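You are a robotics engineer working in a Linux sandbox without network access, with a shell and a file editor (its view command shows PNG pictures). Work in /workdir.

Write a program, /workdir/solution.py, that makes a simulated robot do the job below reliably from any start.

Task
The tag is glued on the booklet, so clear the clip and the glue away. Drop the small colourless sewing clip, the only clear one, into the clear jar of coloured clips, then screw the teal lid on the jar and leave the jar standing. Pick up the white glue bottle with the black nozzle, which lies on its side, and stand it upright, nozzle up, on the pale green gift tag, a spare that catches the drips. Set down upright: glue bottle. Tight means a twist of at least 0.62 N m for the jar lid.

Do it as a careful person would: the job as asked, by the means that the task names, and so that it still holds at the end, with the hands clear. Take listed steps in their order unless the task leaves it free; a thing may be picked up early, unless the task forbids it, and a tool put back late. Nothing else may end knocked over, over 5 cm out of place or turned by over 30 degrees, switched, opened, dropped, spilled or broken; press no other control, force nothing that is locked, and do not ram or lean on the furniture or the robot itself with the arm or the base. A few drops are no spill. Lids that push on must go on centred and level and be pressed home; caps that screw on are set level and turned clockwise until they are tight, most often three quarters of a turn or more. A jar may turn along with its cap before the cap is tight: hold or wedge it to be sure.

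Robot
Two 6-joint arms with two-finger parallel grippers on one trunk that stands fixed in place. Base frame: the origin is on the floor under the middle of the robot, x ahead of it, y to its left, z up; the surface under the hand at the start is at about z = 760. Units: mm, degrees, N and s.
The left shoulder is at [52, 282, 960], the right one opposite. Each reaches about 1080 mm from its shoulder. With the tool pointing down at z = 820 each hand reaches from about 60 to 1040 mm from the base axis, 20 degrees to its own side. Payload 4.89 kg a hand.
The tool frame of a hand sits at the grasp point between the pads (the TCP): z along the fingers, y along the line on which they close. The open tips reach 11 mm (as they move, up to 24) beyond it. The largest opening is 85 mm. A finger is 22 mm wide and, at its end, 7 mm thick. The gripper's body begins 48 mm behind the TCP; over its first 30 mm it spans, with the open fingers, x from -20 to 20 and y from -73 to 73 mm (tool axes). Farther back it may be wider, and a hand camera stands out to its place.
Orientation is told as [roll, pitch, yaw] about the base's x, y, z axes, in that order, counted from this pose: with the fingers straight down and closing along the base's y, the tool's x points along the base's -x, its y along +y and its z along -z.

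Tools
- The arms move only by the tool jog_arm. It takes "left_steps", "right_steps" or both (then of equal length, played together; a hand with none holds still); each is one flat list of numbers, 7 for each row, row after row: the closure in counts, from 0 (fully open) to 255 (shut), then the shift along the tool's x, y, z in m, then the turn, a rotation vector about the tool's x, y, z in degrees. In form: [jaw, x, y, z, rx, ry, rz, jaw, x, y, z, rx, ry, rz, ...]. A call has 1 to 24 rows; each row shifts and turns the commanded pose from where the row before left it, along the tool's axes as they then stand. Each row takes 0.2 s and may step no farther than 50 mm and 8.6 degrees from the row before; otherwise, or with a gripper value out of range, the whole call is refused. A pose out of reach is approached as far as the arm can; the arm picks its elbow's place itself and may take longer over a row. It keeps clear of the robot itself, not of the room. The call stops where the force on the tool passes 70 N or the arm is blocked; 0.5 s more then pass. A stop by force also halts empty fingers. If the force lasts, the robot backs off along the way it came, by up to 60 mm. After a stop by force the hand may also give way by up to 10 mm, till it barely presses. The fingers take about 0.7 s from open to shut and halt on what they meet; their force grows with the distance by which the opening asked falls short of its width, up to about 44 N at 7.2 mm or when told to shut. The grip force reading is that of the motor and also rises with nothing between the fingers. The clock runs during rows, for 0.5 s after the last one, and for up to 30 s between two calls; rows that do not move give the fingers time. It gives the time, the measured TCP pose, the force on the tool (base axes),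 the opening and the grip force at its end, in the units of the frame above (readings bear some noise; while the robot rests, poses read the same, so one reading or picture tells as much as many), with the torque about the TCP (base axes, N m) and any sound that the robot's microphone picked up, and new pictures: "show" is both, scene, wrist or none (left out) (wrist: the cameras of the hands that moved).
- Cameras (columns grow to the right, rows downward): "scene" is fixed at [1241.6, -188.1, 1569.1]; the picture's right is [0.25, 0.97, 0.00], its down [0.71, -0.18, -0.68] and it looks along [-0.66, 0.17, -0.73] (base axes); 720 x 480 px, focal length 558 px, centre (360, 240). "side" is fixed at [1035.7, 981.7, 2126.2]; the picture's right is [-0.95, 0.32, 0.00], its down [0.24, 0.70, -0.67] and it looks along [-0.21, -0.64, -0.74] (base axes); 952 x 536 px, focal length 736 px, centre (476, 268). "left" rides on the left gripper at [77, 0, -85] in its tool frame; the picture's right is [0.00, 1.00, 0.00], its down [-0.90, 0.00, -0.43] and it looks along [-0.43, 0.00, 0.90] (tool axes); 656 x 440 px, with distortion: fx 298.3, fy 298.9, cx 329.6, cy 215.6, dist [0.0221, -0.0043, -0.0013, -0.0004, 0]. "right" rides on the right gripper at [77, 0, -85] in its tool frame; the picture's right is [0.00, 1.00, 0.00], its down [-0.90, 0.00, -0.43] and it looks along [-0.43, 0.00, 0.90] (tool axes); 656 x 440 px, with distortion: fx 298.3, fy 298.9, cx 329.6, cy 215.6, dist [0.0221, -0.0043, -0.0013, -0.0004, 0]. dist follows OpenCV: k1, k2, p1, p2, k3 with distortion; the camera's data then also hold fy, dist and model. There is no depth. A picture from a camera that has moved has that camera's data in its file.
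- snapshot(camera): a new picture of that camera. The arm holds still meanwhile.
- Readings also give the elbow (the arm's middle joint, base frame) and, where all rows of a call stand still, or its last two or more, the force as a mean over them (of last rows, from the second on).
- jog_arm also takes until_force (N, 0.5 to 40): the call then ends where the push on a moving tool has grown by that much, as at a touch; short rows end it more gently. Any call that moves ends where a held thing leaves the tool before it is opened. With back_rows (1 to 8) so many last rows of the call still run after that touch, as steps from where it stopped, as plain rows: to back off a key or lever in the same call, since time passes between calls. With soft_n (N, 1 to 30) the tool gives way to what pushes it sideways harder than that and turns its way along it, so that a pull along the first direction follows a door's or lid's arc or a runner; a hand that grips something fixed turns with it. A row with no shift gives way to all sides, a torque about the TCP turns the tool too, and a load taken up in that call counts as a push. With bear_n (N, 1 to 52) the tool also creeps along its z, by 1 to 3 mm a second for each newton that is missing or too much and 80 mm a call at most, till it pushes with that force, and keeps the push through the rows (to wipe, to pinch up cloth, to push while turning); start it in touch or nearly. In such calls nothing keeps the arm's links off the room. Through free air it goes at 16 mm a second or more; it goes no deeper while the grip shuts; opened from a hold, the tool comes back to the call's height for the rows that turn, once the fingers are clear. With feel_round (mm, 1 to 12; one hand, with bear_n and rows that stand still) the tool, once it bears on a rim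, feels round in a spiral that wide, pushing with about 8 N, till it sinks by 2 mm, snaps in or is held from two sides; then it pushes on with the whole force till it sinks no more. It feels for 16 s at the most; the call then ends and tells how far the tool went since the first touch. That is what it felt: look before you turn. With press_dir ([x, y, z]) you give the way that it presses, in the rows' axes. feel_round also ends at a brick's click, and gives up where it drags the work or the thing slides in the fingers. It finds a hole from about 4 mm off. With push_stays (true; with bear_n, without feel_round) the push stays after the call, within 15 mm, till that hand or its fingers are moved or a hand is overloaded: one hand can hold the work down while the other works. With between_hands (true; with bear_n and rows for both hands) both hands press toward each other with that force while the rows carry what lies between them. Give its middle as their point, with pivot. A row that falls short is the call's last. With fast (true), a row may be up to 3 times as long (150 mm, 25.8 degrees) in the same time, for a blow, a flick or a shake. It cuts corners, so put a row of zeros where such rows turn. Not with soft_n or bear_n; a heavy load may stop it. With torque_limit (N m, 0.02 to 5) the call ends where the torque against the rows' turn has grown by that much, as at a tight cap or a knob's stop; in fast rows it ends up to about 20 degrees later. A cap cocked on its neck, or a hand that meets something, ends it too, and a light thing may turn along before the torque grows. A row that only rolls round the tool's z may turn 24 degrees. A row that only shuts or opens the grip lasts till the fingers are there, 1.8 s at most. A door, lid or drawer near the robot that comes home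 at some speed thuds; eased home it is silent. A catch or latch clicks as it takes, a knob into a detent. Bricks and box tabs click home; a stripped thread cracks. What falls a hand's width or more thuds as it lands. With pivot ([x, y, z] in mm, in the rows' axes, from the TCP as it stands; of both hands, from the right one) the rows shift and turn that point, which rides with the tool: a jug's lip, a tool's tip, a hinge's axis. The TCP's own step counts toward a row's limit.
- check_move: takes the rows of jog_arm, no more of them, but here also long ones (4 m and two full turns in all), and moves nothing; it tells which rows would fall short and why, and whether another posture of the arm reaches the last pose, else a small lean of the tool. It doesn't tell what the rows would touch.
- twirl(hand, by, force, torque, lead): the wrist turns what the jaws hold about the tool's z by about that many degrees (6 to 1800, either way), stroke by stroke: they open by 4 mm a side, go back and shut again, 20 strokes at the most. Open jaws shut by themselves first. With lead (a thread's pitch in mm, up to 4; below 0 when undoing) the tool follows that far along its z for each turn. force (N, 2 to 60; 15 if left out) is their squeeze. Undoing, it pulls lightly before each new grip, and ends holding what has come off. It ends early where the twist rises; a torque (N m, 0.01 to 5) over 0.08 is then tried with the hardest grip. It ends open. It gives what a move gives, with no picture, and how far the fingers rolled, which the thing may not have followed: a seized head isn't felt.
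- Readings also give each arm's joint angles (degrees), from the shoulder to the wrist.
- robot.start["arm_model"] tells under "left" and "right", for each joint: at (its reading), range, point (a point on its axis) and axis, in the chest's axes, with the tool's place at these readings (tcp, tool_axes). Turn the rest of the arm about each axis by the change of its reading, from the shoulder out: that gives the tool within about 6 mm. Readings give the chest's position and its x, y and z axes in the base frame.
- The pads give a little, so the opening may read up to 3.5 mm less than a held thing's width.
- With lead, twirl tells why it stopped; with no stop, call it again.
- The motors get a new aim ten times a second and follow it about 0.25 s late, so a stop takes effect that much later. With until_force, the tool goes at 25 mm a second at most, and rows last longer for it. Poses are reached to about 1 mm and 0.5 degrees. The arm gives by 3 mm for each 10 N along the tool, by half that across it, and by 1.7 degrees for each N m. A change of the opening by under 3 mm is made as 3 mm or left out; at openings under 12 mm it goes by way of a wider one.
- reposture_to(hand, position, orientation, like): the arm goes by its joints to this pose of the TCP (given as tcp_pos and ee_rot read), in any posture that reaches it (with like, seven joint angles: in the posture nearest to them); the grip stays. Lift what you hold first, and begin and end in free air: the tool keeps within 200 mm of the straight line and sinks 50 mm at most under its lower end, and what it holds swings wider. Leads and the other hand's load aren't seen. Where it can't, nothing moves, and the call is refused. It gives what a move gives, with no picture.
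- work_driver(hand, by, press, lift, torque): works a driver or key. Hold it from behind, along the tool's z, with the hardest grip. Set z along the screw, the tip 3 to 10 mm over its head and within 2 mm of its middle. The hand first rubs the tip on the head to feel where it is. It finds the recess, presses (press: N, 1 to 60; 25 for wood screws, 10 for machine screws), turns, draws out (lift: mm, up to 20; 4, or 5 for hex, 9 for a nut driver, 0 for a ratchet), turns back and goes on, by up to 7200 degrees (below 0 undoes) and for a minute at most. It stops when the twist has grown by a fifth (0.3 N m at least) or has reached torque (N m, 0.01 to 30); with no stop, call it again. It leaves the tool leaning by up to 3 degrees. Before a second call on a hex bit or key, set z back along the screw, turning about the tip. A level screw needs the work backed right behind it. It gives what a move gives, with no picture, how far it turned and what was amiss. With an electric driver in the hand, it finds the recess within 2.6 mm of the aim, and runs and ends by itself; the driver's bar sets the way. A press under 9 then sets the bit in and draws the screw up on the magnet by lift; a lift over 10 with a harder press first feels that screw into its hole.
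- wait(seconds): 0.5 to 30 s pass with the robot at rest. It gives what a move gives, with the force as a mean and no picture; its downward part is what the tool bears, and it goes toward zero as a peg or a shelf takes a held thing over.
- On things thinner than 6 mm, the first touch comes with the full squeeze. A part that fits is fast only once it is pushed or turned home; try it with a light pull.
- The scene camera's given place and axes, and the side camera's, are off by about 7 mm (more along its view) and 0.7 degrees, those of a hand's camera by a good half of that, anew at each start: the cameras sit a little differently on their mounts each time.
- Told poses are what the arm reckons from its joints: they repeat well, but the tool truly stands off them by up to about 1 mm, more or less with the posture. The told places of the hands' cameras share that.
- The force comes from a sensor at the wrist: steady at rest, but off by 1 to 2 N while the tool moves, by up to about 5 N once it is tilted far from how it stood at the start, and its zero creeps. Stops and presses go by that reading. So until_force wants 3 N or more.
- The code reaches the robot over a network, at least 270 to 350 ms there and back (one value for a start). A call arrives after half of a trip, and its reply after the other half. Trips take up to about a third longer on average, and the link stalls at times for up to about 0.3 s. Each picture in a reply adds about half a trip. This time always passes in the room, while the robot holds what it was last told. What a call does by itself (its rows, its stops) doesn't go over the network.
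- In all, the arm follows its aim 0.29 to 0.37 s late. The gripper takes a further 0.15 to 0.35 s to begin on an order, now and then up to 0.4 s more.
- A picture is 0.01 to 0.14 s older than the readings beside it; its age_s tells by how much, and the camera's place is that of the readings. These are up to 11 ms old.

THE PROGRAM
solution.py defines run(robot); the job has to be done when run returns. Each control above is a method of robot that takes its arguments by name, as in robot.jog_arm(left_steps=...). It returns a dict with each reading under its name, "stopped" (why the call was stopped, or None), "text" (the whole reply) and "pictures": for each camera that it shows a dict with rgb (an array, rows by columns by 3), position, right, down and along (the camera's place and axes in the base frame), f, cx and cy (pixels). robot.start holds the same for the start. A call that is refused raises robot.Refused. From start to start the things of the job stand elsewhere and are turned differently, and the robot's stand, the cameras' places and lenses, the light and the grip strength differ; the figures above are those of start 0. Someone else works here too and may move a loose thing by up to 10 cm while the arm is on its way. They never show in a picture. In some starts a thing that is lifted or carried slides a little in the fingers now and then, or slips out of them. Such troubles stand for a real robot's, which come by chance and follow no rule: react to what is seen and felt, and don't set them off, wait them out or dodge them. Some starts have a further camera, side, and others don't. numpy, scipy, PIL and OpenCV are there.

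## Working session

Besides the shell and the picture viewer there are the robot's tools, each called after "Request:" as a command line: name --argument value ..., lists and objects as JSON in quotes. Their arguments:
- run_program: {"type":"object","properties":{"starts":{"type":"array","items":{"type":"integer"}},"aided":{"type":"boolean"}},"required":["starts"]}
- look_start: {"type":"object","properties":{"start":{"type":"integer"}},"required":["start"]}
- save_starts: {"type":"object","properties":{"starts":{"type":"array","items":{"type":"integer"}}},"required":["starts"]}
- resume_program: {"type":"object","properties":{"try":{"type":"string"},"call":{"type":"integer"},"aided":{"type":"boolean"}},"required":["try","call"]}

Start 0 reads:
t: 0.0
left_tcp_pos: [536.3, 257.3, 1143.2]
left_ee_rot: [0.0, 0.0, 0.0]
left_wrist_force: [0.0, 0.0, 0.0]
left_wrist_torque: [0.0, 0.0, 0.0]
left_opening: 85.2
left_gripper_force: 0.0
left_joint angles: [3.4, -0.9, 0.0, 90.9, 90.0, 90.0, 3.4]
left_elbow: [53.0, 413.1, 1385.0]
right_tcp_pos: [600.7, -300.4, 1100.2]
right_ee_rot: [0.0, -0.1, -0.1]
right_wrist_force: [0.0, 0.0, 0.0]
right_wrist_torque: [0.0, 0.0, 0.0]
right_opening: 85.2
right_gripper_force: 0.1
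right_joint angles: [-1.5, 6.4, 0.0, 89.5, 96.0, 90.0, -1.5]
right_elbow: [107.1, -413.9, 1382.1]
chest position: [-0.1, 0.0, 960.0]
chest axes: [[1.0, -0.0002, 0.0], [0.0002, 1.0, 0.0], [0.0, 0.0, 1.0]]
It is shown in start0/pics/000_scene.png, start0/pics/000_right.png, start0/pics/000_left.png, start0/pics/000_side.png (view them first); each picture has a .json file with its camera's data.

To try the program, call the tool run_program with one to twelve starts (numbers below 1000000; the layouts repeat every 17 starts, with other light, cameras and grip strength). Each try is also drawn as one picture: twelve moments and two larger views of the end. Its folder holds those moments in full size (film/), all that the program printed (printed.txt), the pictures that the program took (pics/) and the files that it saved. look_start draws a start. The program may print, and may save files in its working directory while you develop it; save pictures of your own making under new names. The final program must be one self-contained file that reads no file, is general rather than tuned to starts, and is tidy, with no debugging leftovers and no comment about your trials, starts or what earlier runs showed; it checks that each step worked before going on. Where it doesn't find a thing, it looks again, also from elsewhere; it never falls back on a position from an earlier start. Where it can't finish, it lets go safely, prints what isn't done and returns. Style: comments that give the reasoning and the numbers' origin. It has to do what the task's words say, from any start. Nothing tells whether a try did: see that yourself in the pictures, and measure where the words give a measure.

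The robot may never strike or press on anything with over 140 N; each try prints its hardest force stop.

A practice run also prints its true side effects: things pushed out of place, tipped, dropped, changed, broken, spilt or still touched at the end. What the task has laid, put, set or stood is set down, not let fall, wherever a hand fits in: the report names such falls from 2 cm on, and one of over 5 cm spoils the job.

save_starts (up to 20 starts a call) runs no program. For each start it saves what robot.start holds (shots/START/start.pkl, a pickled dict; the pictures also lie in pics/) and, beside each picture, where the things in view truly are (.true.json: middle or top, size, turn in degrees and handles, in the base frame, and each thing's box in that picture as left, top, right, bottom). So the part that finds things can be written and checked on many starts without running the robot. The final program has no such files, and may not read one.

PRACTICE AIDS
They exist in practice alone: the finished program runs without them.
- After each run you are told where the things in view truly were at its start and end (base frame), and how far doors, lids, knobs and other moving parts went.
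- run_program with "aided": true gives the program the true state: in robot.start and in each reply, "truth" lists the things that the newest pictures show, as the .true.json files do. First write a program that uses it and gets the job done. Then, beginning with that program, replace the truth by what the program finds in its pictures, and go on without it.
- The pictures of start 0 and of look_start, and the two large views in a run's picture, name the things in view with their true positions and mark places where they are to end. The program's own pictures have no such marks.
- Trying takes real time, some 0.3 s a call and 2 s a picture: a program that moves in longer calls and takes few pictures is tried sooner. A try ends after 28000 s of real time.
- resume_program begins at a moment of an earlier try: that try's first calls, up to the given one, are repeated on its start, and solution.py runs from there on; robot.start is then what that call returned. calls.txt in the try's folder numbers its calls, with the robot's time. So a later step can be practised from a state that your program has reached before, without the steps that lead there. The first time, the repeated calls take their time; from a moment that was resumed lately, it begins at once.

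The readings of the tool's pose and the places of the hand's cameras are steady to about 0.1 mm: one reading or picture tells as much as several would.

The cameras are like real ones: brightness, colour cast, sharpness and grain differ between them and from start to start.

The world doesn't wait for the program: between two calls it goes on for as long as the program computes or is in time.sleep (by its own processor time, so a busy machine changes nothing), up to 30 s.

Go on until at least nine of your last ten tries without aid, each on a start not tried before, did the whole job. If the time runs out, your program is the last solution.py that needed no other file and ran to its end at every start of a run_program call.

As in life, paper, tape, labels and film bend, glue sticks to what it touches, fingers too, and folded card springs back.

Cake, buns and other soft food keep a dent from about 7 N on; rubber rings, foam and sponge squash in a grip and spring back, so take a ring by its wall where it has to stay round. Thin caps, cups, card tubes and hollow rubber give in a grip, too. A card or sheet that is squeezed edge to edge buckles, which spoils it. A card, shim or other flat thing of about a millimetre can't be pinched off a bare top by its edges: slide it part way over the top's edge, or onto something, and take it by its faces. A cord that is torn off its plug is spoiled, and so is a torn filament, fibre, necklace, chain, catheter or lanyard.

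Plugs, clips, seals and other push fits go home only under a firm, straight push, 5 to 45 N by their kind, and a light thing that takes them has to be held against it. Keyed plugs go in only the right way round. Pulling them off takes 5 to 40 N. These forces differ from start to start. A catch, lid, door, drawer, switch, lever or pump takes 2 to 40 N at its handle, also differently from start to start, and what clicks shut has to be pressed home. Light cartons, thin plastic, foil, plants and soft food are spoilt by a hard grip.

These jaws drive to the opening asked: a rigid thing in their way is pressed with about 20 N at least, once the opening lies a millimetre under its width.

```bash
cd /workdir; ls -laR . | head -50; cat start0/pics/*.json; nproc; python3 -c "import cv2, numpy, scipy; print(cv2.__version__, numpy.__version__, scipy.__version__)"
```

```text
.:
total 16
drwxr-xr-x  4 agent agent 4096 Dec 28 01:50 .
drwxr-xr-x 22 root  root  4096 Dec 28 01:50 ..
drwxr-xr-x  2 agent agent 4096 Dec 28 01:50 pics
drwxr-xr-x  3 agent agent 4096 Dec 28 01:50 start0

./pics:
total 8
drwxr-xr-x 2 agent agent 4096 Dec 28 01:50 .
drwxr-xr-x 4 agent agent 4096 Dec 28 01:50 ..

./start0:
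total 12
drwxr-xr-x 3 agent agent 4096 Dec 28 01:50 .
drwxr-xr-x 4 agent agent 4096 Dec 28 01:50 ..
drwxr-xr-x 2 agent agent 4096 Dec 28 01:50 pics

./start0/pics:
total 2020
drwxr-xr-x 2 agent agent   4096 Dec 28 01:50 .
drwxr-xr-x 3 agent agent   4096 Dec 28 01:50 ..
-rw-r--r-- 1 agent agent    275 Jan  1  1970 000_left.json
-rw-r--r-- 1 agent agent 316373 Jan  1  1970 000_left.png
-rw-r--r-- 1 agent agent    273 Jan  1  1970 000_right.json
-rw-r--r-- 1 agent agent 421250 Jan  1  1970 000_right.png
-rw-r--r-- 1 agent agent    196 Jan  1  1970 000_scene.json
-rw-r--r-- 1 agent agent 502884 Jan  1  1970 000_scene.png
-rw-r--r-- 1 agent agent    195 Jan  1  1970 000_side.json
-rw-r--r-- 1 agent agent 794829 Jan  1  1970 000_side.png
{"position": [459.8, 257.4, 1227.7], "right": [0.0004, 1.0, -0.0002], "down": [0.9025, -0.0002, 0.4307], "along": [0.4307, -0.0004, -0.9025], "f": 298.3, "cx": 329.6, "cy": 215.6, "fy": 298.9, "dist": [0.0221, -0.0043, -0.0013, -0.0004, 0], "model": "radial", "age_s": 0.039}{"position": [525.0, -300.1, 1184.5], "right": [0.0021, 1.0, 0.0006], "down": [0.902, -0.0021, 0.4317], "along": [0.4317, -0.0004, -0.902], "f": 298.3, "cx": 329.6, "cy": 215.6, "fy": 298.9, "dist": [0.0221, -0.0043, -0.0013, -0.0004, 0], "model": "radial", "age_s": 0.048}{"position": [1241.6, -188.1, 1569.1], "right": [0.2467, 0.9691, 0.0], "down": [0.7123, -0.1814, -0.6781], "along": [-0.6571, 0.1673, -0.735], "f": 558.2, "cx": 360.0, "cy": 240.0, "age_s": 0.099}{"position": [1035.7, 981.7, 2126.2], "right": [-0.9476, 0.3194, 0.0], "down": [0.2361, 0.7006, -0.6733], "along": [-0.215, -0.638, -0.7394], "f": 736.3, "cx": 476.0, "cy": 268.0, "age_s": 0.116}2
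4.12.0 2.3.5 1.16.1
```

View /workdir/start0/pics/000_scene.png

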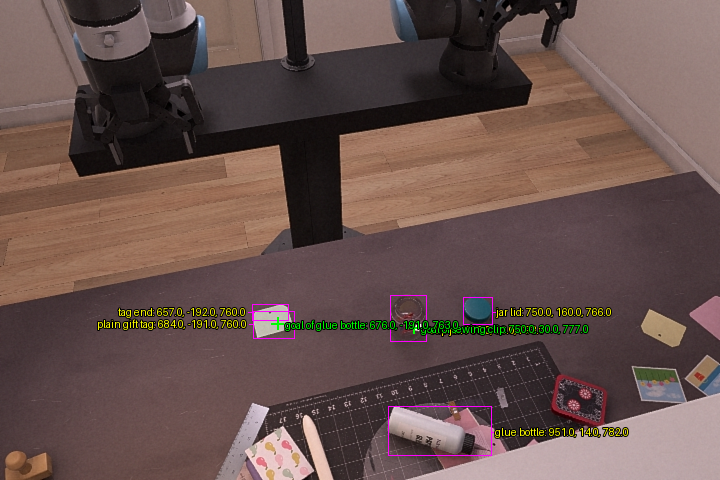

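View /workdir/start0/pics/000_right.png

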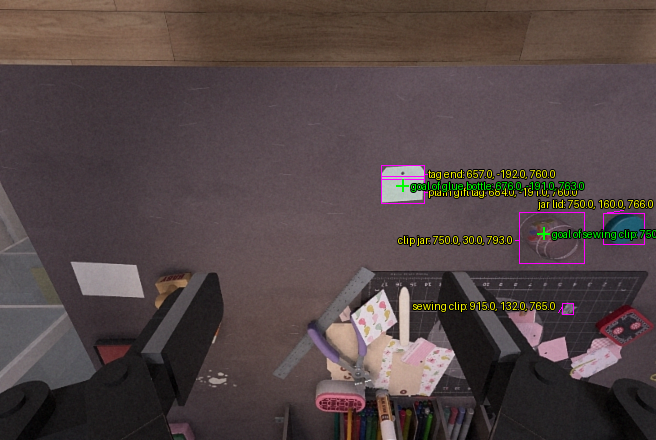

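View /workdir/start0/pics/000_left.png

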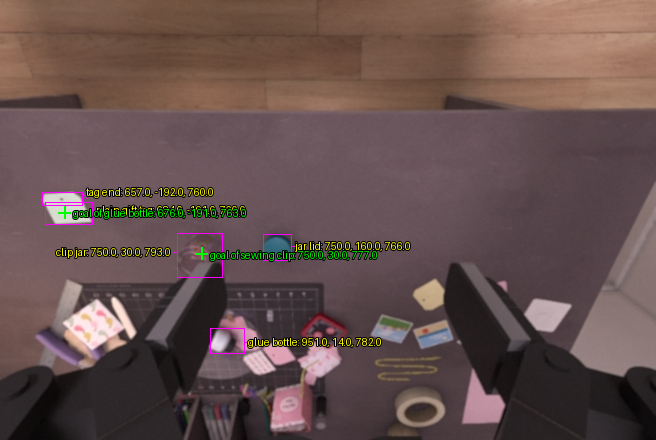

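View /workdir/start0/pics/000_side.png

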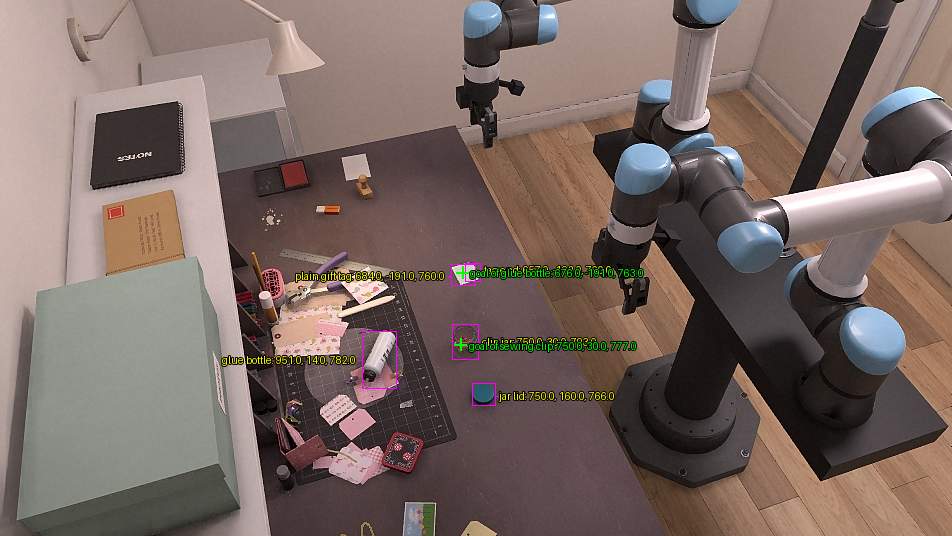

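Request:
save_starts --starts '[0,1,2,3,4,5,6,7,8,9,10,11,12,13,14,15,16]'

```text
shots/0: start.pkl, pics/000_scene.true.json, pics/000_right.true.json, pics/000_left.true.json, pics/000_side.true.json
shots/1: start.pkl, pics/000_scene.true.json, pics/000_right.true.json, pics/000_left.true.json, pics/000_side.true.json
shots/2: start.pkl, pics/000_scene.true.json, pics/000_right.true.json, pics/000_left.true.json, pics/000_side.true.json
shots/3: start.pkl, pics/000_scene.true.json, pics/000_right.true.json, pics/000_left.true.json, pics/000_side.true.json
shots/4: start.pkl, pics/000_scene.true.json, pics/000_right.true.json, pics/000_left.true.json, pics/000_side.true.json
shots/5: start.pkl, pics/000_scene.true.json, pics/000_right.true.json, pics/000_left.true.json, pics/000_side.true.json
shots/6: start.pkl, pics/000_scene.true.json, pics/000_right.true.json, pics/000_left.true.json, pics/000_side.true.json
shots/7: start.pkl, pics/000_scene.true.json, pics/000_right.true.json, pics/000_left.true.json, pics/000_side.true.json
shots/8: start.pkl, pics/000_scene.true.json, pics/000_right.true.json, pics/000_left.true.json, pics/000_side.true.json
shots/9: start.pkl, pics/000_scene.true.json, pics/000_right.true.json, pics/000_left.true.json, pics/000_side.true.json
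shots/10: start.pkl, pics/000_scene.true.json, pics/000_right.true.json, pics/000_left.true.json, pics/000_side.true.json
shots/11: start.pkl, pics/000_scene.true.json, pics/000_right.true.json, pics/000_left.true.json, pics/000_side.true.json
shots/12: start.pkl, pics/000_scene.true.json, pics/000_right.true.json, pics/000_left.true.json, pics/000_side.true.json
shots/13: start.pkl, pics/000_scene.true.json, pics/000_right.true.json, pics/000_left.true.json, pics/000_side.true.json
shots/14: start.pkl, pics/000_scene.true.json, pics/000_right.true.json, pics/000_left.true.json, pics/000_side.true.json
shots/15: start.pkl, pics/000_scene.true.json, pics/000_right.true.json, pics/000_left.true.json, pics/000_side.true.json
shots/16: start.pkl, pics/000_scene.true.json, pics/000_right.true.json, pics/000_left.true.json, pics/000_side.true.json
```

```bash
cd /workdir; ls -R shots/0 shots/1; cat shots/0/pics/000_scene.true.json; echo; cat shots/0/pics/000_right.true.json; python3 -c "
import pickle
d=pickle.load(open('shots/0/start.pkl','rb'))
for k,v in d.items():
    if k=='pictures':
        for c,p in v.items(): print(c,{a:(b if a!='rgb' else b.shape) for a,b in p.items()})
    else: print(k,repr(v))
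"
```

```text
shots/0:
pics
start.pkl

shots/0/pics:
000_left.json
000_left.png
000_left.true.json
000_right.json
000_right.png
000_right.true.json
000_scene.json
000_scene.png
000_scene.true.json
000_side.json
000_side.png
000_side.true.json

shots/1:
pics
start.pkl

shots/1/pics:
000_left.json
000_left.png
000_left.true.json
000_right.json
000_right.png
000_right.true.json
000_scene.json
000_scene.png
000_scene.true.json
000_side.json
000_side.png
000_side.true.json
{"time_s": 0.0, "things": [{"name": "sewing clip", "centre": [915.0, 132.0, 765.0], "size": [27.0, 10.0, 6.0], "yaw": -6.0, "tilt": 0, "foot_top_z": [762.0, 768.0]}, {"name": "clip jar", "centre": [750.0, 30.0, 793.0], "size": [58.0, 58.0, 66.0], "yaw": -90.0, "tilt": 0, "foot_top_z": [760.0, 826.0], "box": [390, 295, 426, 341]}, {"name": "glue bottle", "centre": [951.0, 14.0, 782.0], "size": [38.0, 38.0, 148.0], "yaw": 146.0, "tilt": 89, "foot_top_z": [762.0, 803.0], "box": [388, 406, 491, 455]}, {"name": "plain gift tag", "centre": [684.0, -191.0, 760.0], "size": [63.0, 37.0, 0.0], "yaw": -86.0, "tilt": 0, "foot_top_z": [760.0, 760.0], "box": [253, 311, 294, 338]}, {"name": "tag end", "centre": [657.0, -192.0, 760.0], "moves": "turns", "axis": [-0.07, 1.0, 0.0], "pivot": [666.0, -192.0, 760.0], "now": 0.0, "shut_open": [0.0, 80.0], "box": [252, 304, 288, 320]}, {"name": "jar lid", "centre": [750.0, 160.0, 766.0], "size": [52.0, 52.0, 12.0], "yaw": -90.0, "tilt": 0, "foot_top_z": [760.0, 772.0], "box": [463, 297, 492, 324]}]}
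{"time_s": 0.0, "things": [{"name": "sewing clip", "centre": [915.0, 132.0, 765.0], "size": [27.0, 10.0, 6.0], "yaw": -6.0, "tilt": 0, "foot_top_z": [762.0, 768.0], "box": [562, 303, 573, 314]}, {"name": "clip jar", "centre": [750.0, 30.0, 793.0], "size": [58.0, 58.0, 66.0], "yaw": -90.0, "tilt": 0, "foot_top_z": [760.0, 826.0], "box": [519, 212, 584, 263]}, {"name": "glue bottle", "centre": [951.0, 14.0, 782.0], "size": [38.0, 38.0, 148.0], "yaw": 146.0, "tilt": 89, "foot_top_z": [762.0, 803.0]}, {"name": "plain gift tag", "centre": [684.0, -191.0, 760.0], "size": [63.0, 37.0, 0.0], "yaw": -86.0, "tilt": 0, "foot_top_z": [760.0, 760.0], "box": [381, 176, 424, 203]}, {"name": "tag end", "centre": [657.0, -192.0, 760.0], "moves": "turns", "axis": [-0.07, 1.0, 0.0], "pivot": [666.0, -192.0, 760.0], "now": 0.0, "shut_open": [0.0, 80.0], "box": [381, 165, 424, 179]}, {"name": "jar lid", "centre": [750.0, 160.0, 766.0], "size": [52.0, 52.0, 12.0], "yaw": -90.0, "tilt": 0, "foot_top_z": [760.0, 772.0], "box": [603, 213, 644, 244]}]}stopped None
text 't: 0.0\nleft_tcp_pos: [536.3, 257.3, 1143.2]\nleft_ee_rot: [0.0, 0.0, 0.0]\nleft_wrist_force: [0.0, 0.0, 0.0]\nleft_wrist_torque: [0.0, 0.0, 0.0]\nleft_opening: 85.2\nleft_gripper_force: 0.0\nleft_joint angles: [3.4, -0.9, 0.0, 90.9, 90.0, 90.0, 3.4]\nleft_elbow: [53.0, 413.1, 1385.0]\nright_tcp_pos: [600.7, -300.4, 1100.2]\nright_ee_rot: [0.0, -0.1, -0.1]\nright_wrist_force: [0.0, 0.0, 0.0]\nright_wrist_torque: [0.0, 0.0, 0.0]\nright_opening: 85.2\nright_gripper_force: 0.1\nright_joint angles: [-1.5, 6.4, 0.0, 89.5, 96.0, 90.0, -1.5]\nright_elbow: [107.1, -413.9, 1382.1]\nchest position: [-0.1, 0.0, 960.0]\nchest axes: [[1.0, -0.0002, 0.0], [0.0002, 1.0, 0.0], [0.0, 0.0, 1.0]]'
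t 0.0
left_tcp_pos [536.3, 257.3, 1143.2]
left_ee_rot [0.0, 0.0, 0.0]
left_wrist_force [0.0, 0.0, 0.0]
left_wrist_torque [0.0, 0.0, 0.0]
left_opening 85.2
left_gripper_force 0.0
left_joint angles [3.4, -0.9, 0.0, 90.9, 90.0, 90.0, 3.4]
left_elbow [53.0, 413.1, 1385.0]
right_tcp_pos [600.7, -300.4, 1100.2]
right_ee_rot [0.0, -0.1, -0.1]
right_wrist_force [0.0, 0.0, 0.0]
right_wrist_torque [0.0, 0.0, 0.0]
right_opening 85.2
right_gripper_force 0.1
right_joint angles [-1.5, 6.4, 0.0, 89.5, 96.0, 90.0, -1.5]
right_elbow [107.1, -413.9, 1382.1]
chest position [-0.1, 0.0, 960.0]
chest axes [[1.0, -0.0002, 0.0], [0.0002, 1.0, 0.0], [0.0, 0.0, 1.0]]
scene {'position': array([1241.6, -188.1, 1569.1]), 'right': array([0.2467, 0.9691, 0.    ]), 'down': array([ 0.7123, -0.1814, -0.6781]), 'along': array([-0.6571,  0.1673, -0.735 ]), 'f': 558.2, 'cx': 360.0, 'cy': 240.0, 'age_s': 0.099, 'rgb': (480, 720, 3)}
right {'position': array([ 525. , -300.1, 1184.5]), 'right': array([2.1e-03, 1.0e+00, 6.0e-04]), 'down': array([ 0.902 , -0.0021,  0.4317]), 'along': array([ 4.317e-01, -4.000e-04, -9.020e-01]), 'f': 298.3, 'cx': 329.6, 'cy': 215.6, 'fy': 298.9, 'dist': array([ 0.0221, -0.0043, -0.0013, -0.0004,  0.    ]), 'model': 'radial', 'age_s': 0.048, 'rgb': (440, 656, 3)}
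left {'position': array([ 459.8,  257.4, 1227.7]), 'right': array([ 4.e-04,  1.e+00, -2.e-04]), 'down': array([ 9.025e-01, -2.000e-04,  4.307e-01]), 'along': array([ 4.307e-01, -4.000e-04, -9.025e-01]), 'f': 298.3, 'cx': 329.6, 'cy': 215.6, 'fy': 298.9, 'dist': array([ 0.0221, -0.0043, -0.0013, -0.0004,  0.    ]), 'model': 'radial', 'age_s': 0.039, 'rgb': (440, 656, 3)}
side {'position': array([1035.7,  981.7, 2126.2]), 'right': array([-0.9476,  0.3194,  0.    ]), 'down': array([ 0.2361,  0.7006, -0.6733]), 'along': array([-0.215 , -0.638 , -0.7394]), 'f': 736.3, 'cx': 476.0, 'cy': 268.0, 'age_s': 0.116, 'rgb': (536, 952, 3)}
arm_model {'left': {'at': [3.39, -0.94, 0.0, 90.9, 89.96, 89.97, 3.41], 'range': [[-170.0, 170.0], [-95.0, 112.0], [0.0, 0.0], [2.0, 164.0], [-66.0, 273.0], [-170.0, 170.0], [-175.0, 175.0]], 'point': [[60.0, 420.0, 0.0], [51.8, 282.2, 0.0], [51.8, 282.2, 0.0], [52.6, 413.4, 424.9], [443.9, 390.3, 425.2], [436.4, 263.5, 425.2], [536.3, 257.5, 325.2]], 'axis': [[0.0, 0.0, -1.0], [0.0591, 0.9983, 0.0], [0.0, 0.0, 0.0], [0.0591, 0.9983, 0.0], [-0.0591, -0.9983, 0.0], [0.9983, -0.0591, 0.0], [0.0, 0.0005, 1.0]], 'slides': [False, False, False, False, False, False, False], 'tcp': [536.3, 257.4, 183.2], 'tool_axes': [[-1.0, -0.0005, 0.0], [-0.0005, 1.0, -0.0005], [0.0, -0.0005, -1.0]]}, 'right': {'at': [-1.54, 6.37, 0.0, 89.53, 95.98, 89.98, -1.47], 'range': [[-170.0, 170.0], [-95.0, 112.0], [0.0, 0.0], [2.0, 164.0], [-66.0, 273.0], [-170.0, 170.0], [-175.0, 175.0]], 'point': [[60.0, -420.0, 0.0], [63.7, -282.1, 0.0], [63.7, -282.1, 0.0], [107.3, -414.3, 422.4], [497.1, -424.7, 382.1], [500.5, -297.8, 382.1], [600.6, -300.4, 282.2]], 'axis': [[0.0, 0.0, 1.0], [0.0268, 0.9996, 0.0], [0.0, 0.0, 0.0], [0.0268, 0.9996, 0.0], [-0.0268, -0.9996, 0.0], [-0.9996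, 0.0268, -0.0013], [0.0013, 0.0002, -1.0]], 'slides': [False, False, False, False, False, False, False], 'tcp': [600.8, -300.4, 140.2], 'tool_axes': [[-1.0, 0.0011, -0.0013], [0.0011, 1.0, 0.0002], [0.0013, 0.0002, -1.0]]}}
```

```bash
cd /workdir; python3 -c "
import pickle,json,glob
import numpy as np
for s in range(17):
    d=pickle.load(open(f'shots/{s}/start.pkl','rb'))
    T={}
    for f in glob.glob(f'shots/{s}/pics/*.true.json'):
        for t in json.load(open(f))['things']: T[t['name']]=t
    print(s,d['left_tcp_pos'],d['left_ee_rot'],d['right_tcp_pos'],d['right_ee_rot'],d['chest position'],list(d['pictures']))
    print('   scene',d['pictures']['scene']['position'],d['pictures']['scene']['f'],d['pictures']['scene']['rgb'].shape,'hand',d['pictures']['left']['f'],d['pictures']['left']['rgb'].shape,d['pictures']['right']['f'])
    for n,t in T.items(): print('     ',n,t['centre'],t.get('size'),t.get('yaw'),t.get('tilt'),t.get('foot_top_z'))
"
mkdir -p view; python3 -c "
from PIL import Image
for cam in ['scene','left','right']:
  for k,rng in enumerate([range(0,6),range(6,12),range(12,17)]):
    ims=[Image.open(f'shots/{s}/pics/000_{cam}.png') for s in rng]
    W=max(i.width for i in ims);H=max(i.height for i in ims)
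    M=Image.new('RGB',(W*2,H*3))
    for i,im in enumerate(ims): M.paste(im,((i%2)*W,(i//2)*H))
    M.save(f'view/{cam}{k}.png')
"
```

```text
0 [536.3, 257.3, 1143.2] [0.0, 0.0, 0.0] [600.7, -300.4, 1100.2] [0.0, -0.1, -0.1] [-0.1, 0.0, 960.0] ['scene', 'right', 'left', 'side']
   scene [1241.6 -188.1 1569.1] 558.2 (480, 720, 3) hand 298.3 (440, 656, 3) 298.3
      sewing clip [915.0, 132.0, 765.0] [27.0, 10.0, 6.0] -6.0 0 [762.0, 768.0]
      clip jar [750.0, 30.0, 793.0] [58.0, 58.0, 66.0] -90.0 0 [760.0, 826.0]
      glue bottle [951.0, 14.0, 782.0] [38.0, 38.0, 148.0] 146.0 89 [762.0, 803.0]
      plain gift tag [684.0, -191.0, 760.0] [63.0, 37.0, 0.0] -86.0 0 [760.0, 760.0]
      tag end [657.0, -192.0, 760.0] None None None None
      jar lid [750.0, 160.0, 766.0] [52.0, 52.0, 12.0] -90.0 0 [760.0, 772.0]
1 [540.6, 305.1, 1051.7] [0.1, -0.1, 0.0] [588.8, -233.5, 1119.2] [0.1, 0.1, 0.0] [-0.1, 0.0, 960.0] ['scene', 'right', 'left', 'side']
   scene [ 984.5  641.6 1434.5] 659.4 (480, 720, 3) hand 298.3 (440, 656, 3) 298.3
      sewing clip [739.0, 30.0, 769.0] [27.0, 10.0, 6.0] -90.0 90 [764.0, 774.0]
      clip jar [750.0, 30.0, 793.0] [58.0, 58.0, 66.0] -90.0 0 [760.0, 826.0]
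      glue bottle [951.0, 14.0, 782.0] [38.0, 38.0, 148.0] 146.0 89 [762.0, 803.0]
      plain gift tag [566.0, -57.0, 760.0] [63.0, 37.0, 0.0] -105.0 0 [760.0, 760.0]
      jar lid [750.0, 160.0, 766.0] [52.0, 52.0, 12.0] -90.0 0 [760.0, 772.0]
      tag end [540.0, -50.0, 760.0] None None None None
      clip jaw [752.0, 22.0, 779.0] None None None None
2 [580.0, 221.9, 1143.6] [0.0, 0.0, -0.2] [566.7, -201.8, 1050.0] [0.0, -0.1, -0.1] [-0.0, 0.0, 960.1] ['scene', 'right', 'left', 'side']
   scene [ 921.  -574.  1604.5] 482.9 (480, 720, 3) hand 298.3 (440, 656, 3) 298.3
      sewing clip [764.0, 30.0, 769.0] [27.0, 10.0, 6.0] -90.0 90 [764.0, 774.0]
      clip jar [750.0, 30.0, 793.0] [58.0, 58.0, 66.0] -90.0 0 [760.0, 826.0]
      glue bottle [951.0, 14.0, 782.0] [38.0, 38.0, 148.0] 146.0 89 [762.0, 803.0]
      plain gift tag [684.0, -351.0, 760.0] [63.0, 37.0, 0.0] 14.0 0 [760.0, 760.0]
      tag end [690.0, -377.0, 760.0] None None None None
      clip jaw [762.0, 28.0, 769.0] None None None None
      jar lid [750.0, 160.0, 766.0] [52.0, 52.0, 12.0] -90.0 0 [760.0, 772.0]
3 [480.4, 289.1, 1121.2] [0.0, 0.0, 0.0] [622.8, -247.3, 1098.5] [0.0, 0.0, 0.0] [0.0, -0.0, 960.1] ['scene', 'right', 'left', 'side']
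   scene [1067.6 -619.7 1952.8] 659.4 (480, 720, 3) hand 298.3 (440, 656, 3) 298.3
      sewing clip [862.0, 168.0, 765.0] [27.0, 10.0, 6.0] 98.0 0 [762.0, 768.0]
      clip jar [750.0, 80.0, 793.0] [58.0, 58.0, 66.0] -90.0 0 [760.0, 826.0]
      glue bottle [951.0, 64.0, 782.0] [38.0, 38.0, 148.0] 146.0 89 [762.0, 803.0]
      plain gift tag [597.0, -288.0, 760.0] [63.0, 37.0, 0.0] -166.0 0 [760.0, 760.0]
      tag end [590.0, -262.0, 760.0] None None None None
      pear card [925.0, -168.0, 776.0] [90.0, 72.0, 0.0] 23.0 22 [762.0, 790.0]
4 [554.8, 309.3, 1099.3] [0.0, 0.0, 0.0] [617.7, -268.2, 1100.5] [0.0, 0.0, 0.0] [-0.0, 0.1, 960.2] ['scene', 'right', 'left', 'side']
   scene [ 879.1 -565.8 1611.3] 469.8 (480, 720, 3) hand 298.3 (440, 656, 3) 298.3
      sewing clip [851.0, 186.0, 765.0] [27.0, 10.0, 6.0] -66.0 0 [762.0, 768.0]
      clip jar [750.0, 30.0, 793.0] [58.0, 58.0, 66.0] -90.0 0 [760.0, 826.0]
      glue bottle [951.0, 14.0, 782.0] [38.0, 38.0, 148.0] 146.0 89 [762.0, 803.0]
      plain gift tag [703.0, -325.0, 760.0] [63.0, 37.0, 0.0] -31.0 0 [760.0, 760.0]
      tag end [689.0, -348.0, 760.0] None None None None
      jar lid [750.0, 160.0, 766.0] [52.0, 52.0, 12.0] -90.0 0 [760.0, 772.0]
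      clip jaw [749.0, 26.0, 789.0] None None None None
5 [659.1, 384.5, 1087.5] [0.0, 0.1, 0.0] [538.3, -153.6, 1050.4] [-0.1, 0.1, 0.1] [0.1, 0.0, 960.1] ['scene', 'right', 'left', 'side']
   scene [1125.7 -659.2 1408.9] 590.5 (480, 720, 3) hand 298.3 (440, 656, 3) 298.3
      sewing clip [700.0, 88.0, 779.0] [27.0, 10.0, 6.0] 0.0 90 [774.0, 784.0]
      clip jar [700.0, 80.0, 793.0] [58.0, 58.0, 66.0] -90.0 0 [760.0, 826.0]
      glue bottle [901.0, 64.0, 782.0] [38.0, 38.0, 148.0] 146.0 89 [762.0, 803.0]
      plain gift tag [810.0, 512.0, 760.0] [63.0, 37.0, 0.0] 38.0 0 [760.0, 760.0]
      jar lid [700.0, 210.0, 766.0] [52.0, 52.0, 12.0] -90.0 0 [760.0, 772.0]
      tag end [826.0, 491.0, 760.0] None None None None
      clip jaw [702.0, 85.0, 779.0] None None None None
6 [585.9, 304.0, 1112.5] [0.0, 0.0, 0.0] [529.4, -270.0, 1112.5] [0.0, 0.0, 0.0] [-0.0, 0.1, 960.1] ['scene', 'right', 'left', 'side']
   scene [ 827.8 -539.1 1548.4] 566.8 (480, 720, 3) hand 298.3 (440, 656, 3) 298.3
      sewing clip [846.0, 102.0, 765.0] [27.0, 10.0, 6.0] 72.0 0 [762.0, 768.0]
      clip jar [750.0, -20.0, 793.0] [58.0, 58.0, 66.0] -90.0 0 [760.0, 826.0]
      glue bottle [951.0, -36.0, 782.0] [38.0, 38.0, 148.0] 146.0 89 [762.0, 803.0]
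      plain gift tag [613.0, -11.0, 760.0] [63.0, 37.0, 0.0] -29.0 0 [760.0, 760.0]
      jar lid [750.0, 110.0, 766.0] [52.0, 52.0, 12.0] -90.0 0 [760.0, 772.0]
      tag end [600.0, -34.0, 760.0] None None None None
7 [507.8, 237.6, 1143.4] [-0.1, 0.0, 0.0] [644.2, -344.1, 1068.8] [0.0, -0.1, -0.1] [-0.0, 0.0, 959.8] ['scene', 'right', 'left', 'side']
   scene [ 901.6 -591.5 1585. ] 504.5 (480, 720, 3) hand 298.3 (440, 656, 3) 298.3
      sewing clip [917.0, -86.0, 765.0] [27.0, 10.0, 6.0] -5.0 0 [762.0, 768.0]
      clip jar [750.0, 30.0, 793.0] [58.0, 58.0, 66.0] -90.0 0 [760.0, 826.0]
      glue bottle [951.0, 14.0, 782.0] [38.0, 38.0, 148.0] 146.0 89 [762.0, 803.0]
      plain gift tag [624.0, -316.0, 760.0] [63.0, 37.0, 0.0] 12.0 0 [760.0, 760.0]
      tag end [630.0, -342.0, 760.0] None None None None
      rubber stamp [850.0, -560.0, 792.0] [54.0, 28.0, 64.0] -80.0 0 [760.0, 824.0]
      pear card [925.0, -218.0, 776.0] [90.0, 72.0, 0.0] 23.0 22 [762.0, 790.0]
      offcut card [929.0, -271.0, 760.0] [35.0, 23.0, 0.0] 19.0 0 [760.0, 760.0]
      ruler [966.0, -321.0, 762.0] [325.0, 28.0, 1.0] -33.0 1 [760.0, 763.0]
8 [617.0, 285.8, 1128.2] [0.0, 0.0, -0.1] [670.9, -271.7, 1059.8] [0.0, -0.1, 0.0] [-0.1, 0.0, 960.0] ['scene', 'right', 'left', 'side']
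   scene [1109.4 -227.4 1643.2] 552.7 (480, 720, 3) hand 298.3 (440, 656, 3) 298.3
      sewing clip [700.0, 25.0, 779.0] [27.0, 10.0, 6.0] 0.0 91 [774.0, 784.0]
      clip jar [700.0, 30.0, 793.0] [58.0, 58.0, 66.0] -90.0 0 [760.0, 826.0]
      glue bottle [901.0, 14.0, 782.0] [38.0, 38.0, 148.0] 146.0 89 [762.0, 803.0]
      plain gift tag [635.0, -296.0, 760.0] [63.0, 37.0, 0.0] 159.0 0 [760.0, 760.0]
      tag end [645.0, -271.0, 760.0] None None None None
      pear card [875.0, -218.0, 776.0] [90.0, 72.0, 0.0] 23.0 22 [762.0, 790.0]
      offcut card [879.0, -271.0, 760.0] [35.0, 23.0, 0.0] 19.0 0 [760.0, 760.0]
      bone folder [886.0, -161.0, 765.0] [145.0, 18.0, 6.0] -174.0 0 [762.0, 768.0]
      ruler [916.0, -321.0, 762.0] [325.0, 28.0, 1.0] -33.0 1 [760.0, 763.0]
      jar lid [700.0, 160.0, 766.0] [52.0, 52.0, 12.0] -90.0 0 [760.0, 772.0]
      punch pliers [963.0, -247.0, 775.0] [192.0, 68.0, 22.0] 22.0 2 [762.0, 788.0]
      clip jaw [702.0, 22.0, 779.0] None None None None
      pliers handle [966.0, -291.0, 774.0] None None None None
9 [581.8, 271.4, 1059.6] [0.0, 0.0, 0.0] [602.9, -270.8, 1076.8] [0.0, 0.0, 0.1] [0.1, 0.1, 959.9] ['scene', 'right', 'left', 'side']
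   scene [1184.  -493.5 1354.3] 599.1 (480, 720, 3) hand 298.3 (440, 656, 3) 298.3
      sewing clip [739.0, 30.0, 769.0] [27.0, 10.0, 6.0] -90.0 90 [764.0, 774.0]
      clip jar [750.0, 30.0, 793.0] [58.0, 58.0, 66.0] -90.0 0 [760.0, 826.0]
      glue bottle [951.0, 14.0, 782.0] [38.0, 38.0, 148.0] 146.0 89 [762.0, 803.0]
      plain gift tag [602.0, -14.0, 760.0] [63.0, 37.0, 0.0] 109.0 0 [760.0, 760.0]
      jar lid [750.0, 160.0, 766.0] [52.0, 52.0, 12.0] -90.0 0 [760.0, 772.0]
      clip jaw [762.0, 28.0, 769.0] None None None None
      tag end [628.0, -5.0, 760.0] None None None None
10 [621.1, 345.6, 1138.8] [0.0, 0.0, 0.0] [641.0, -202.8, 1073.9] [0.0, 0.0, 0.0] [-0.2, -0.1, 960.1] ['scene', 'right', 'left', 'side']
   scene [ 960.7  512.7 1578.9] 659.4 (480, 720, 3) hand 298.3 (440, 656, 3) 298.3
      sewing clip [750.0, 88.0, 779.0] [27.0, 10.0, 6.0] 0.0 90 [774.0, 784.0]
      clip jar [750.0, 80.0, 793.0] [58.0, 58.0, 66.0] -90.0 0 [760.0, 826.0]
      glue bottle [951.0, 64.0, 782.0] [38.0, 38.0, 148.0] 146.0 89 [762.0, 803.0]
      plain gift tag [618.0, -7.0, 760.0] [63.0, 37.0, 0.0] -71.0 0 [760.0, 760.0]
      tag end [592.0, -16.0, 760.0] None None None None
      pear card [925.0, -168.0, 776.0] [90.0, 72.0, 0.0] 23.0 22 [762.0, 790.0]
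      clip jaw [751.0, 82.0, 769.0] None None None None
      jar lid [750.0, 210.0, 766.0] [52.0, 52.0, 12.0] -90.0 0 [760.0, 772.0]
      offcut card [929.0, -221.0, 760.0] [35.0, 23.0, 0.0] 19.0 0 [760.0, 760.0]
11 [528.9, 185.9, 1141.7] [0.0, 0.0, 0.0] [596.5, -168.9, 1112.7] [0.0, 0.0, -0.1] [-0.1, 0.0, 960.1] ['scene', 'right', 'left', 'side']
   scene [ 265.5 -640.9 1453.7] 659.4 (480, 720, 3) hand 298.3 (440, 656, 3) 298.3
      sewing clip [764.0, 30.0, 769.0] [27.0, 10.0, 6.0] -90.0 90 [764.0, 774.0]
      clip jar [750.0, 30.0, 793.0] [58.0, 58.0, 66.0] -90.0 0 [760.0, 826.0]
      glue bottle [951.0, 14.0, 782.0] [38.0, 38.0, 148.0] 146.0 89 [762.0, 803.0]
      plain gift tag [571.0, -294.0, 760.0] [63.0, 37.0, 0.0] 47.0 0 [760.0, 760.0]
      tag end [591.0, -312.0, 760.0] None None None None
      clip jaw [762.0, 28.0, 769.0] None None None None
      jar lid [750.0, 160.0, 766.0] [52.0, 52.0, 12.0] -90.0 0 [760.0, 772.0]
12 [653.0, 308.4, 1073.0] [0.0, -0.1, 0.0] [650.6, -312.4, 1066.3] [0.0, 0.0, -0.1] [0.1, -0.3, 960.1] ['scene', 'right', 'left', 'side']
   scene [1224.5  -34.9 1559.3] 500.9 (480, 720, 3) hand 298.3 (440, 656, 3) 298.3
      sewing clip [739.0, 30.0, 769.0] [27.0, 10.0, 6.0] -90.0 90 [764.0, 774.0]
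      clip jar [750.0, 30.0, 793.0] [58.0, 58.0, 66.0] -90.0 0 [760.0, 826.0]
      glue bottle [951.0, 14.0, 782.0] [38.0, 38.0, 148.0] 146.0 89 [762.0, 803.0]
      plain gift tag [860.0, 462.0, 760.0] [63.0, 37.0, 0.0] 38.0 0 [760.0, 760.0]
      jar lid [750.0, 160.0, 766.0] [52.0, 52.0, 12.0] -90.0 0 [760.0, 772.0]
      tag end [876.0, 440.0, 760.0] None None None None
      pear card [925.0, -218.0, 776.0] [90.0, 72.0, 0.0] 23.0 22 [762.0, 790.0]
      clip jaw [752.0, 35.0, 779.0] None None None None
      offcut card [929.0, -271.0, 760.0] [35.0, 23.0, 0.0] 19.0 0 [760.0, 760.0]
13 [653.3, 339.6, 1071.2] [0.0, 0.0, 0.0] [539.3, -152.2, 1136.9] [0.0, 0.0, 0.0] [-0.3, 0.1, 960.1] ['scene', 'right', 'left', 'side']
   scene [1211.8  472.9 1521.2] 564.3 (480, 720, 3) hand 298.3 (440, 656, 3) 298.3
      sewing clip [802.0, 28.0, 789.0] [27.0, 10.0, 6.0] -90.0 91 [784.0, 794.0]
      clip jar [800.0, 30.0, 793.0] [58.0, 58.0, 66.0] -90.0 0 [760.0, 826.0]
      glue bottle [1001.0, 14.0, 782.0] [38.0, 38.0, 148.0] 146.0 89 [762.0, 803.0]
      plain gift tag [910.0, 462.0, 760.0] [63.0, 37.0, 0.0] 38.0 0 [760.0, 760.0]
      jar lid [800.0, 160.0, 766.0] [52.0, 52.0, 12.0] -90.0 0 [760.0, 772.0]
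      tag end [926.0, 440.0, 760.0] None None None None
      clip jaw [802.0, 35.0, 779.0] None None None None
14 [597.1, 312.5, 1119.7] [0.0, 0.0, 0.0] [533.9, -169.9, 1126.9] [0.0, 0.0, 0.1] [0.0, -0.0, 960.0] ['scene', 'right', 'left', 'side']
   scene [1031.8  558.8 1524. ] 528.5 (480, 720, 3) hand 298.3 (440, 656, 3) 298.3
      sewing clip [752.0, 28.0, 789.0] [27.0, 10.0, 6.0] -90.0 91 [784.0, 794.0]
      clip jar [750.0, 30.0, 793.0] [58.0, 58.0, 66.0] -90.0 0 [760.0, 826.0]
      glue bottle [951.0, 14.0, 782.0] [38.0, 38.0, 148.0] 146.0 89 [762.0, 803.0]
      plain gift tag [593.0, -83.0, 760.0] [63.0, 37.0, 0.0] 137.0 0 [760.0, 760.0]
      tag end [612.0, -63.0, 760.0] None None None None
      jar lid [750.0, 160.0, 766.0] [52.0, 52.0, 12.0] -90.0 0 [760.0, 772.0]
      clip jaw [749.0, 26.0, 789.0] None None None None
15 [545.6, 250.2, 1119.8] [0.0, -0.1, 0.0] [500.4, -252.7, 1105.9] [0.0, 0.0, 0.0] [-0.0, 0.1, 959.9] ['scene', 'right', 'left', 'side']
   scene [ 779.6  501.6 1606.6] 565.8 (480, 720, 3) hand 298.3 (440, 656, 3) 298.3
      sewing clip [920.0, 171.0, 765.0] [27.0, 10.0, 6.0] -110.0 0 [762.0, 768.0]
      clip jar [800.0, 30.0, 793.0] [58.0, 58.0, 66.0] -90.0 0 [760.0, 826.0]
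      glue bottle [1001.0, 14.0, 782.0] [38.0, 38.0, 148.0] 146.0 89 [762.0, 803.0]
      plain gift tag [731.0, -302.0, 760.0] [63.0, 37.0, 0.0] 51.0 0 [760.0, 760.0]
      tag end [752.0, -319.0, 760.0] None None None None
      jar lid [800.0, 160.0, 766.0] [52.0, 52.0, 12.0] -90.0 0 [760.0, 772.0]
16 [531.2, 178.9, 1046.2] [-0.1, 0.0, 0.0] [524.1, -198.4, 1040.1] [0.0, 0.0, 0.0] [-0.0, -0.0, 960.2] ['scene', 'right', 'left', 'side']
   scene [1015.2  481.8 1472.3] 639.3 (480, 720, 3) hand 298.3 (440, 656, 3) 298.3
      sewing clip [764.0, 30.0, 769.0] [27.0, 10.0, 6.0] -90.0 90 [764.0, 774.0]
      clip jar [750.0, 30.0, 793.0] [58.0, 58.0, 66.0] -90.0 0 [760.0, 826.0]
      glue bottle [951.0, 14.0, 782.0] [38.0, 38.0, 148.0] 146.0 89 [762.0, 803.0]
      plain gift tag [657.0, -307.0, 760.0] [63.0, 37.0, 0.0] -39.0 0 [760.0, 760.0]
      tag end [640.0, -328.0, 760.0] None None None None
      jar lid [750.0, 160.0, 766.0] [52.0, 52.0, 12.0] -90.0 0 [760.0, 772.0]
      clip jaw [762.0, 28.0, 769.0] None None None None
```

```bash
cd /workdir; python3 -c "
import pickle,json,glob
import numpy as np
for s in range(17):
    T={}
    for f in glob.glob(f'shots/{s}/pics/*.true.json'):
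        for t in json.load(open(f))['things']:
            if t['name']=='sewing clip' and t['tilt']<45: T[tuple(t['centre'])]=(t['yaw'],t['tilt'])
    print(s,T)
"; cat shots/1/pics/000_scene.true.json
```

```text
0 {(915.0, 132.0, 765.0): (-6.0, 0)}
1 {(849.0, -7.0, 765.0): (-61.0, 0)}
2 {(860.0, 1.0, 765.0): (-163.0, 0)}
3 {(862.0, 168.0, 765.0): (98.0, 0)}
4 {(851.0, 186.0, 765.0): (-66.0, 0)}
5 {(875.0, 169.0, 765.0): (-66.0, 0)}
6 {(846.0, 102.0, 765.0): (72.0, 0)}
7 {(917.0, -86.0, 765.0): (-5.0, 0)}
8 {(866.0, 163.0, 765.0): (31.0, 0)}
9 {(904.0, 140.0, 765.0): (-155.0, 0)}
10 {(863.0, 113.0, 765.0): (-33.0, 0)}
11 {(862.0, 205.0, 765.0): (-73.0, 0)}
12 {(871.0, 45.0, 765.0): (-96.0, 0)}
13 {(911.0, 171.0, 765.0): (-132.0, 0)}
14 {(873.0, 229.0, 765.0): (-128.0, 0)}
15 {(920.0, 171.0, 765.0): (-110.0, 0)}
16 {(850.0, 24.0, 765.0): (-112.0, 0)}
{"time_s": 0.0, "things": [{"name": "sewing clip", "centre": [849.0, -7.0, 765.0], "size": [27.0, 10.0, 6.0], "yaw": -61.0, "tilt": 0, "foot_top_z": [762.0, 768.0], "box": [225, 390, 242, 403]}, {"name": "clip jar", "centre": [750.0, 30.0, 793.0], "size": [58.0, 58.0, 66.0], "yaw": -90.0, "tilt": 0, "foot_top_z": [760.0, 826.0], "box": [287, 345, 330, 406]}, {"name": "glue bottle", "centre": [951.0, 14.0, 782.0], "size": [38.0, 38.0, 148.0], "yaw": 146.0, "tilt": 89, "foot_top_z": [762.0, 803.0], "box": [133, 373, 193, 472]}, {"name": "plain gift tag", "centre": [566.0, -57.0, 760.0], "size": [63.0, 37.0, 0.0], "yaw": -105.0, "tilt": 0, "foot_top_z": [760.0, 760.0], "box": [378, 302, 410, 331]}, {"name": "jar lid", "centre": [750.0, 160.0, 766.0], "size": [52.0, 52.0, 12.0], "yaw": -90.0, "tilt": 0, "foot_top_z": [760.0, 772.0], "box": [331, 439, 371, 477]}, {"name": "tag end", "centre": [540.0, -50.0, 760.0], "moves": "turns",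 "axis": [0.26, 0.97, 0.0], "pivot": [548.0, -52.0, 760.0], "now": 0.0, "shut_open": [0.0, 80.0], "box": [400, 302, 420, 327]}, {"name": "sewing clip", "centre": [750.0, 38.0, 779.0], "size": [27.0, 10.0, 6.0], "yaw": 0.0, "tilt": 90, "foot_top_z": [774.0, 784.0], "box": [303, 380, 321, 392]}, {"name": "clip jaw", "centre": [749.0, 26.0, 789.0], "moves": "turns", "axis": [0.03, 0.01, -1.0], "pivot": [750.0, 32.0, 789.0], "now": -0.0, "shut_open": [0.0, 32.0], "box": [302, 368, 316, 383]}, {"name": "sewing clip", "centre": [752.0, 28.0, 789.0], "size": [27.0, 10.0, 6.0], "yaw": -90.0, "tilt": 91, "foot_top_z": [784.0, 794.0], "box": [301, 368, 310, 386]}, {"name": "clip jaw", "centre": [752.0, 35.0, 779.0], "moves": "turns", "axis": [-0.02, 0.0, -1.0], "pivot": [746.0, 36.0, 779.0], "now": -0.0, "shut_open": [0.0, 32.0], "box": [302, 376, 318, 392]}, {"name": "clip jaw", "centre": [737.0, 28.0, 769.0], "moves": "turns", "axis": [0.0, 0.0, -1.0], "pivot": [737.0, 34.0, 769.0], "now": -0.0, "shut_open": [0.0, 32.0]}, {"name": "sewing clip", "centre": [750.0, 25.0, 779.0], "size": [27.0, 10.0, 6.0], "yaw": 0.0, "tilt": 91, "foot_top_z": [774.0, 784.0]}, {"name": "sewing clip", "centre": [739.0, 30.0, 769.0], "size": [27.0, 10.0, 6.0], "yaw": -90.0, "tilt": 90, "foot_top_z": [764.0, 774.0]}, {"name": "clip jaw", "centre": [752.0, 22.0, 779.0], "moves": "turns", "axis": [-0.02, 0.01, -1.0], "pivot": [746.0, 23.0, 779.0], "now": -0.0, "shut_open": [0.0, 32.0]}]}
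```

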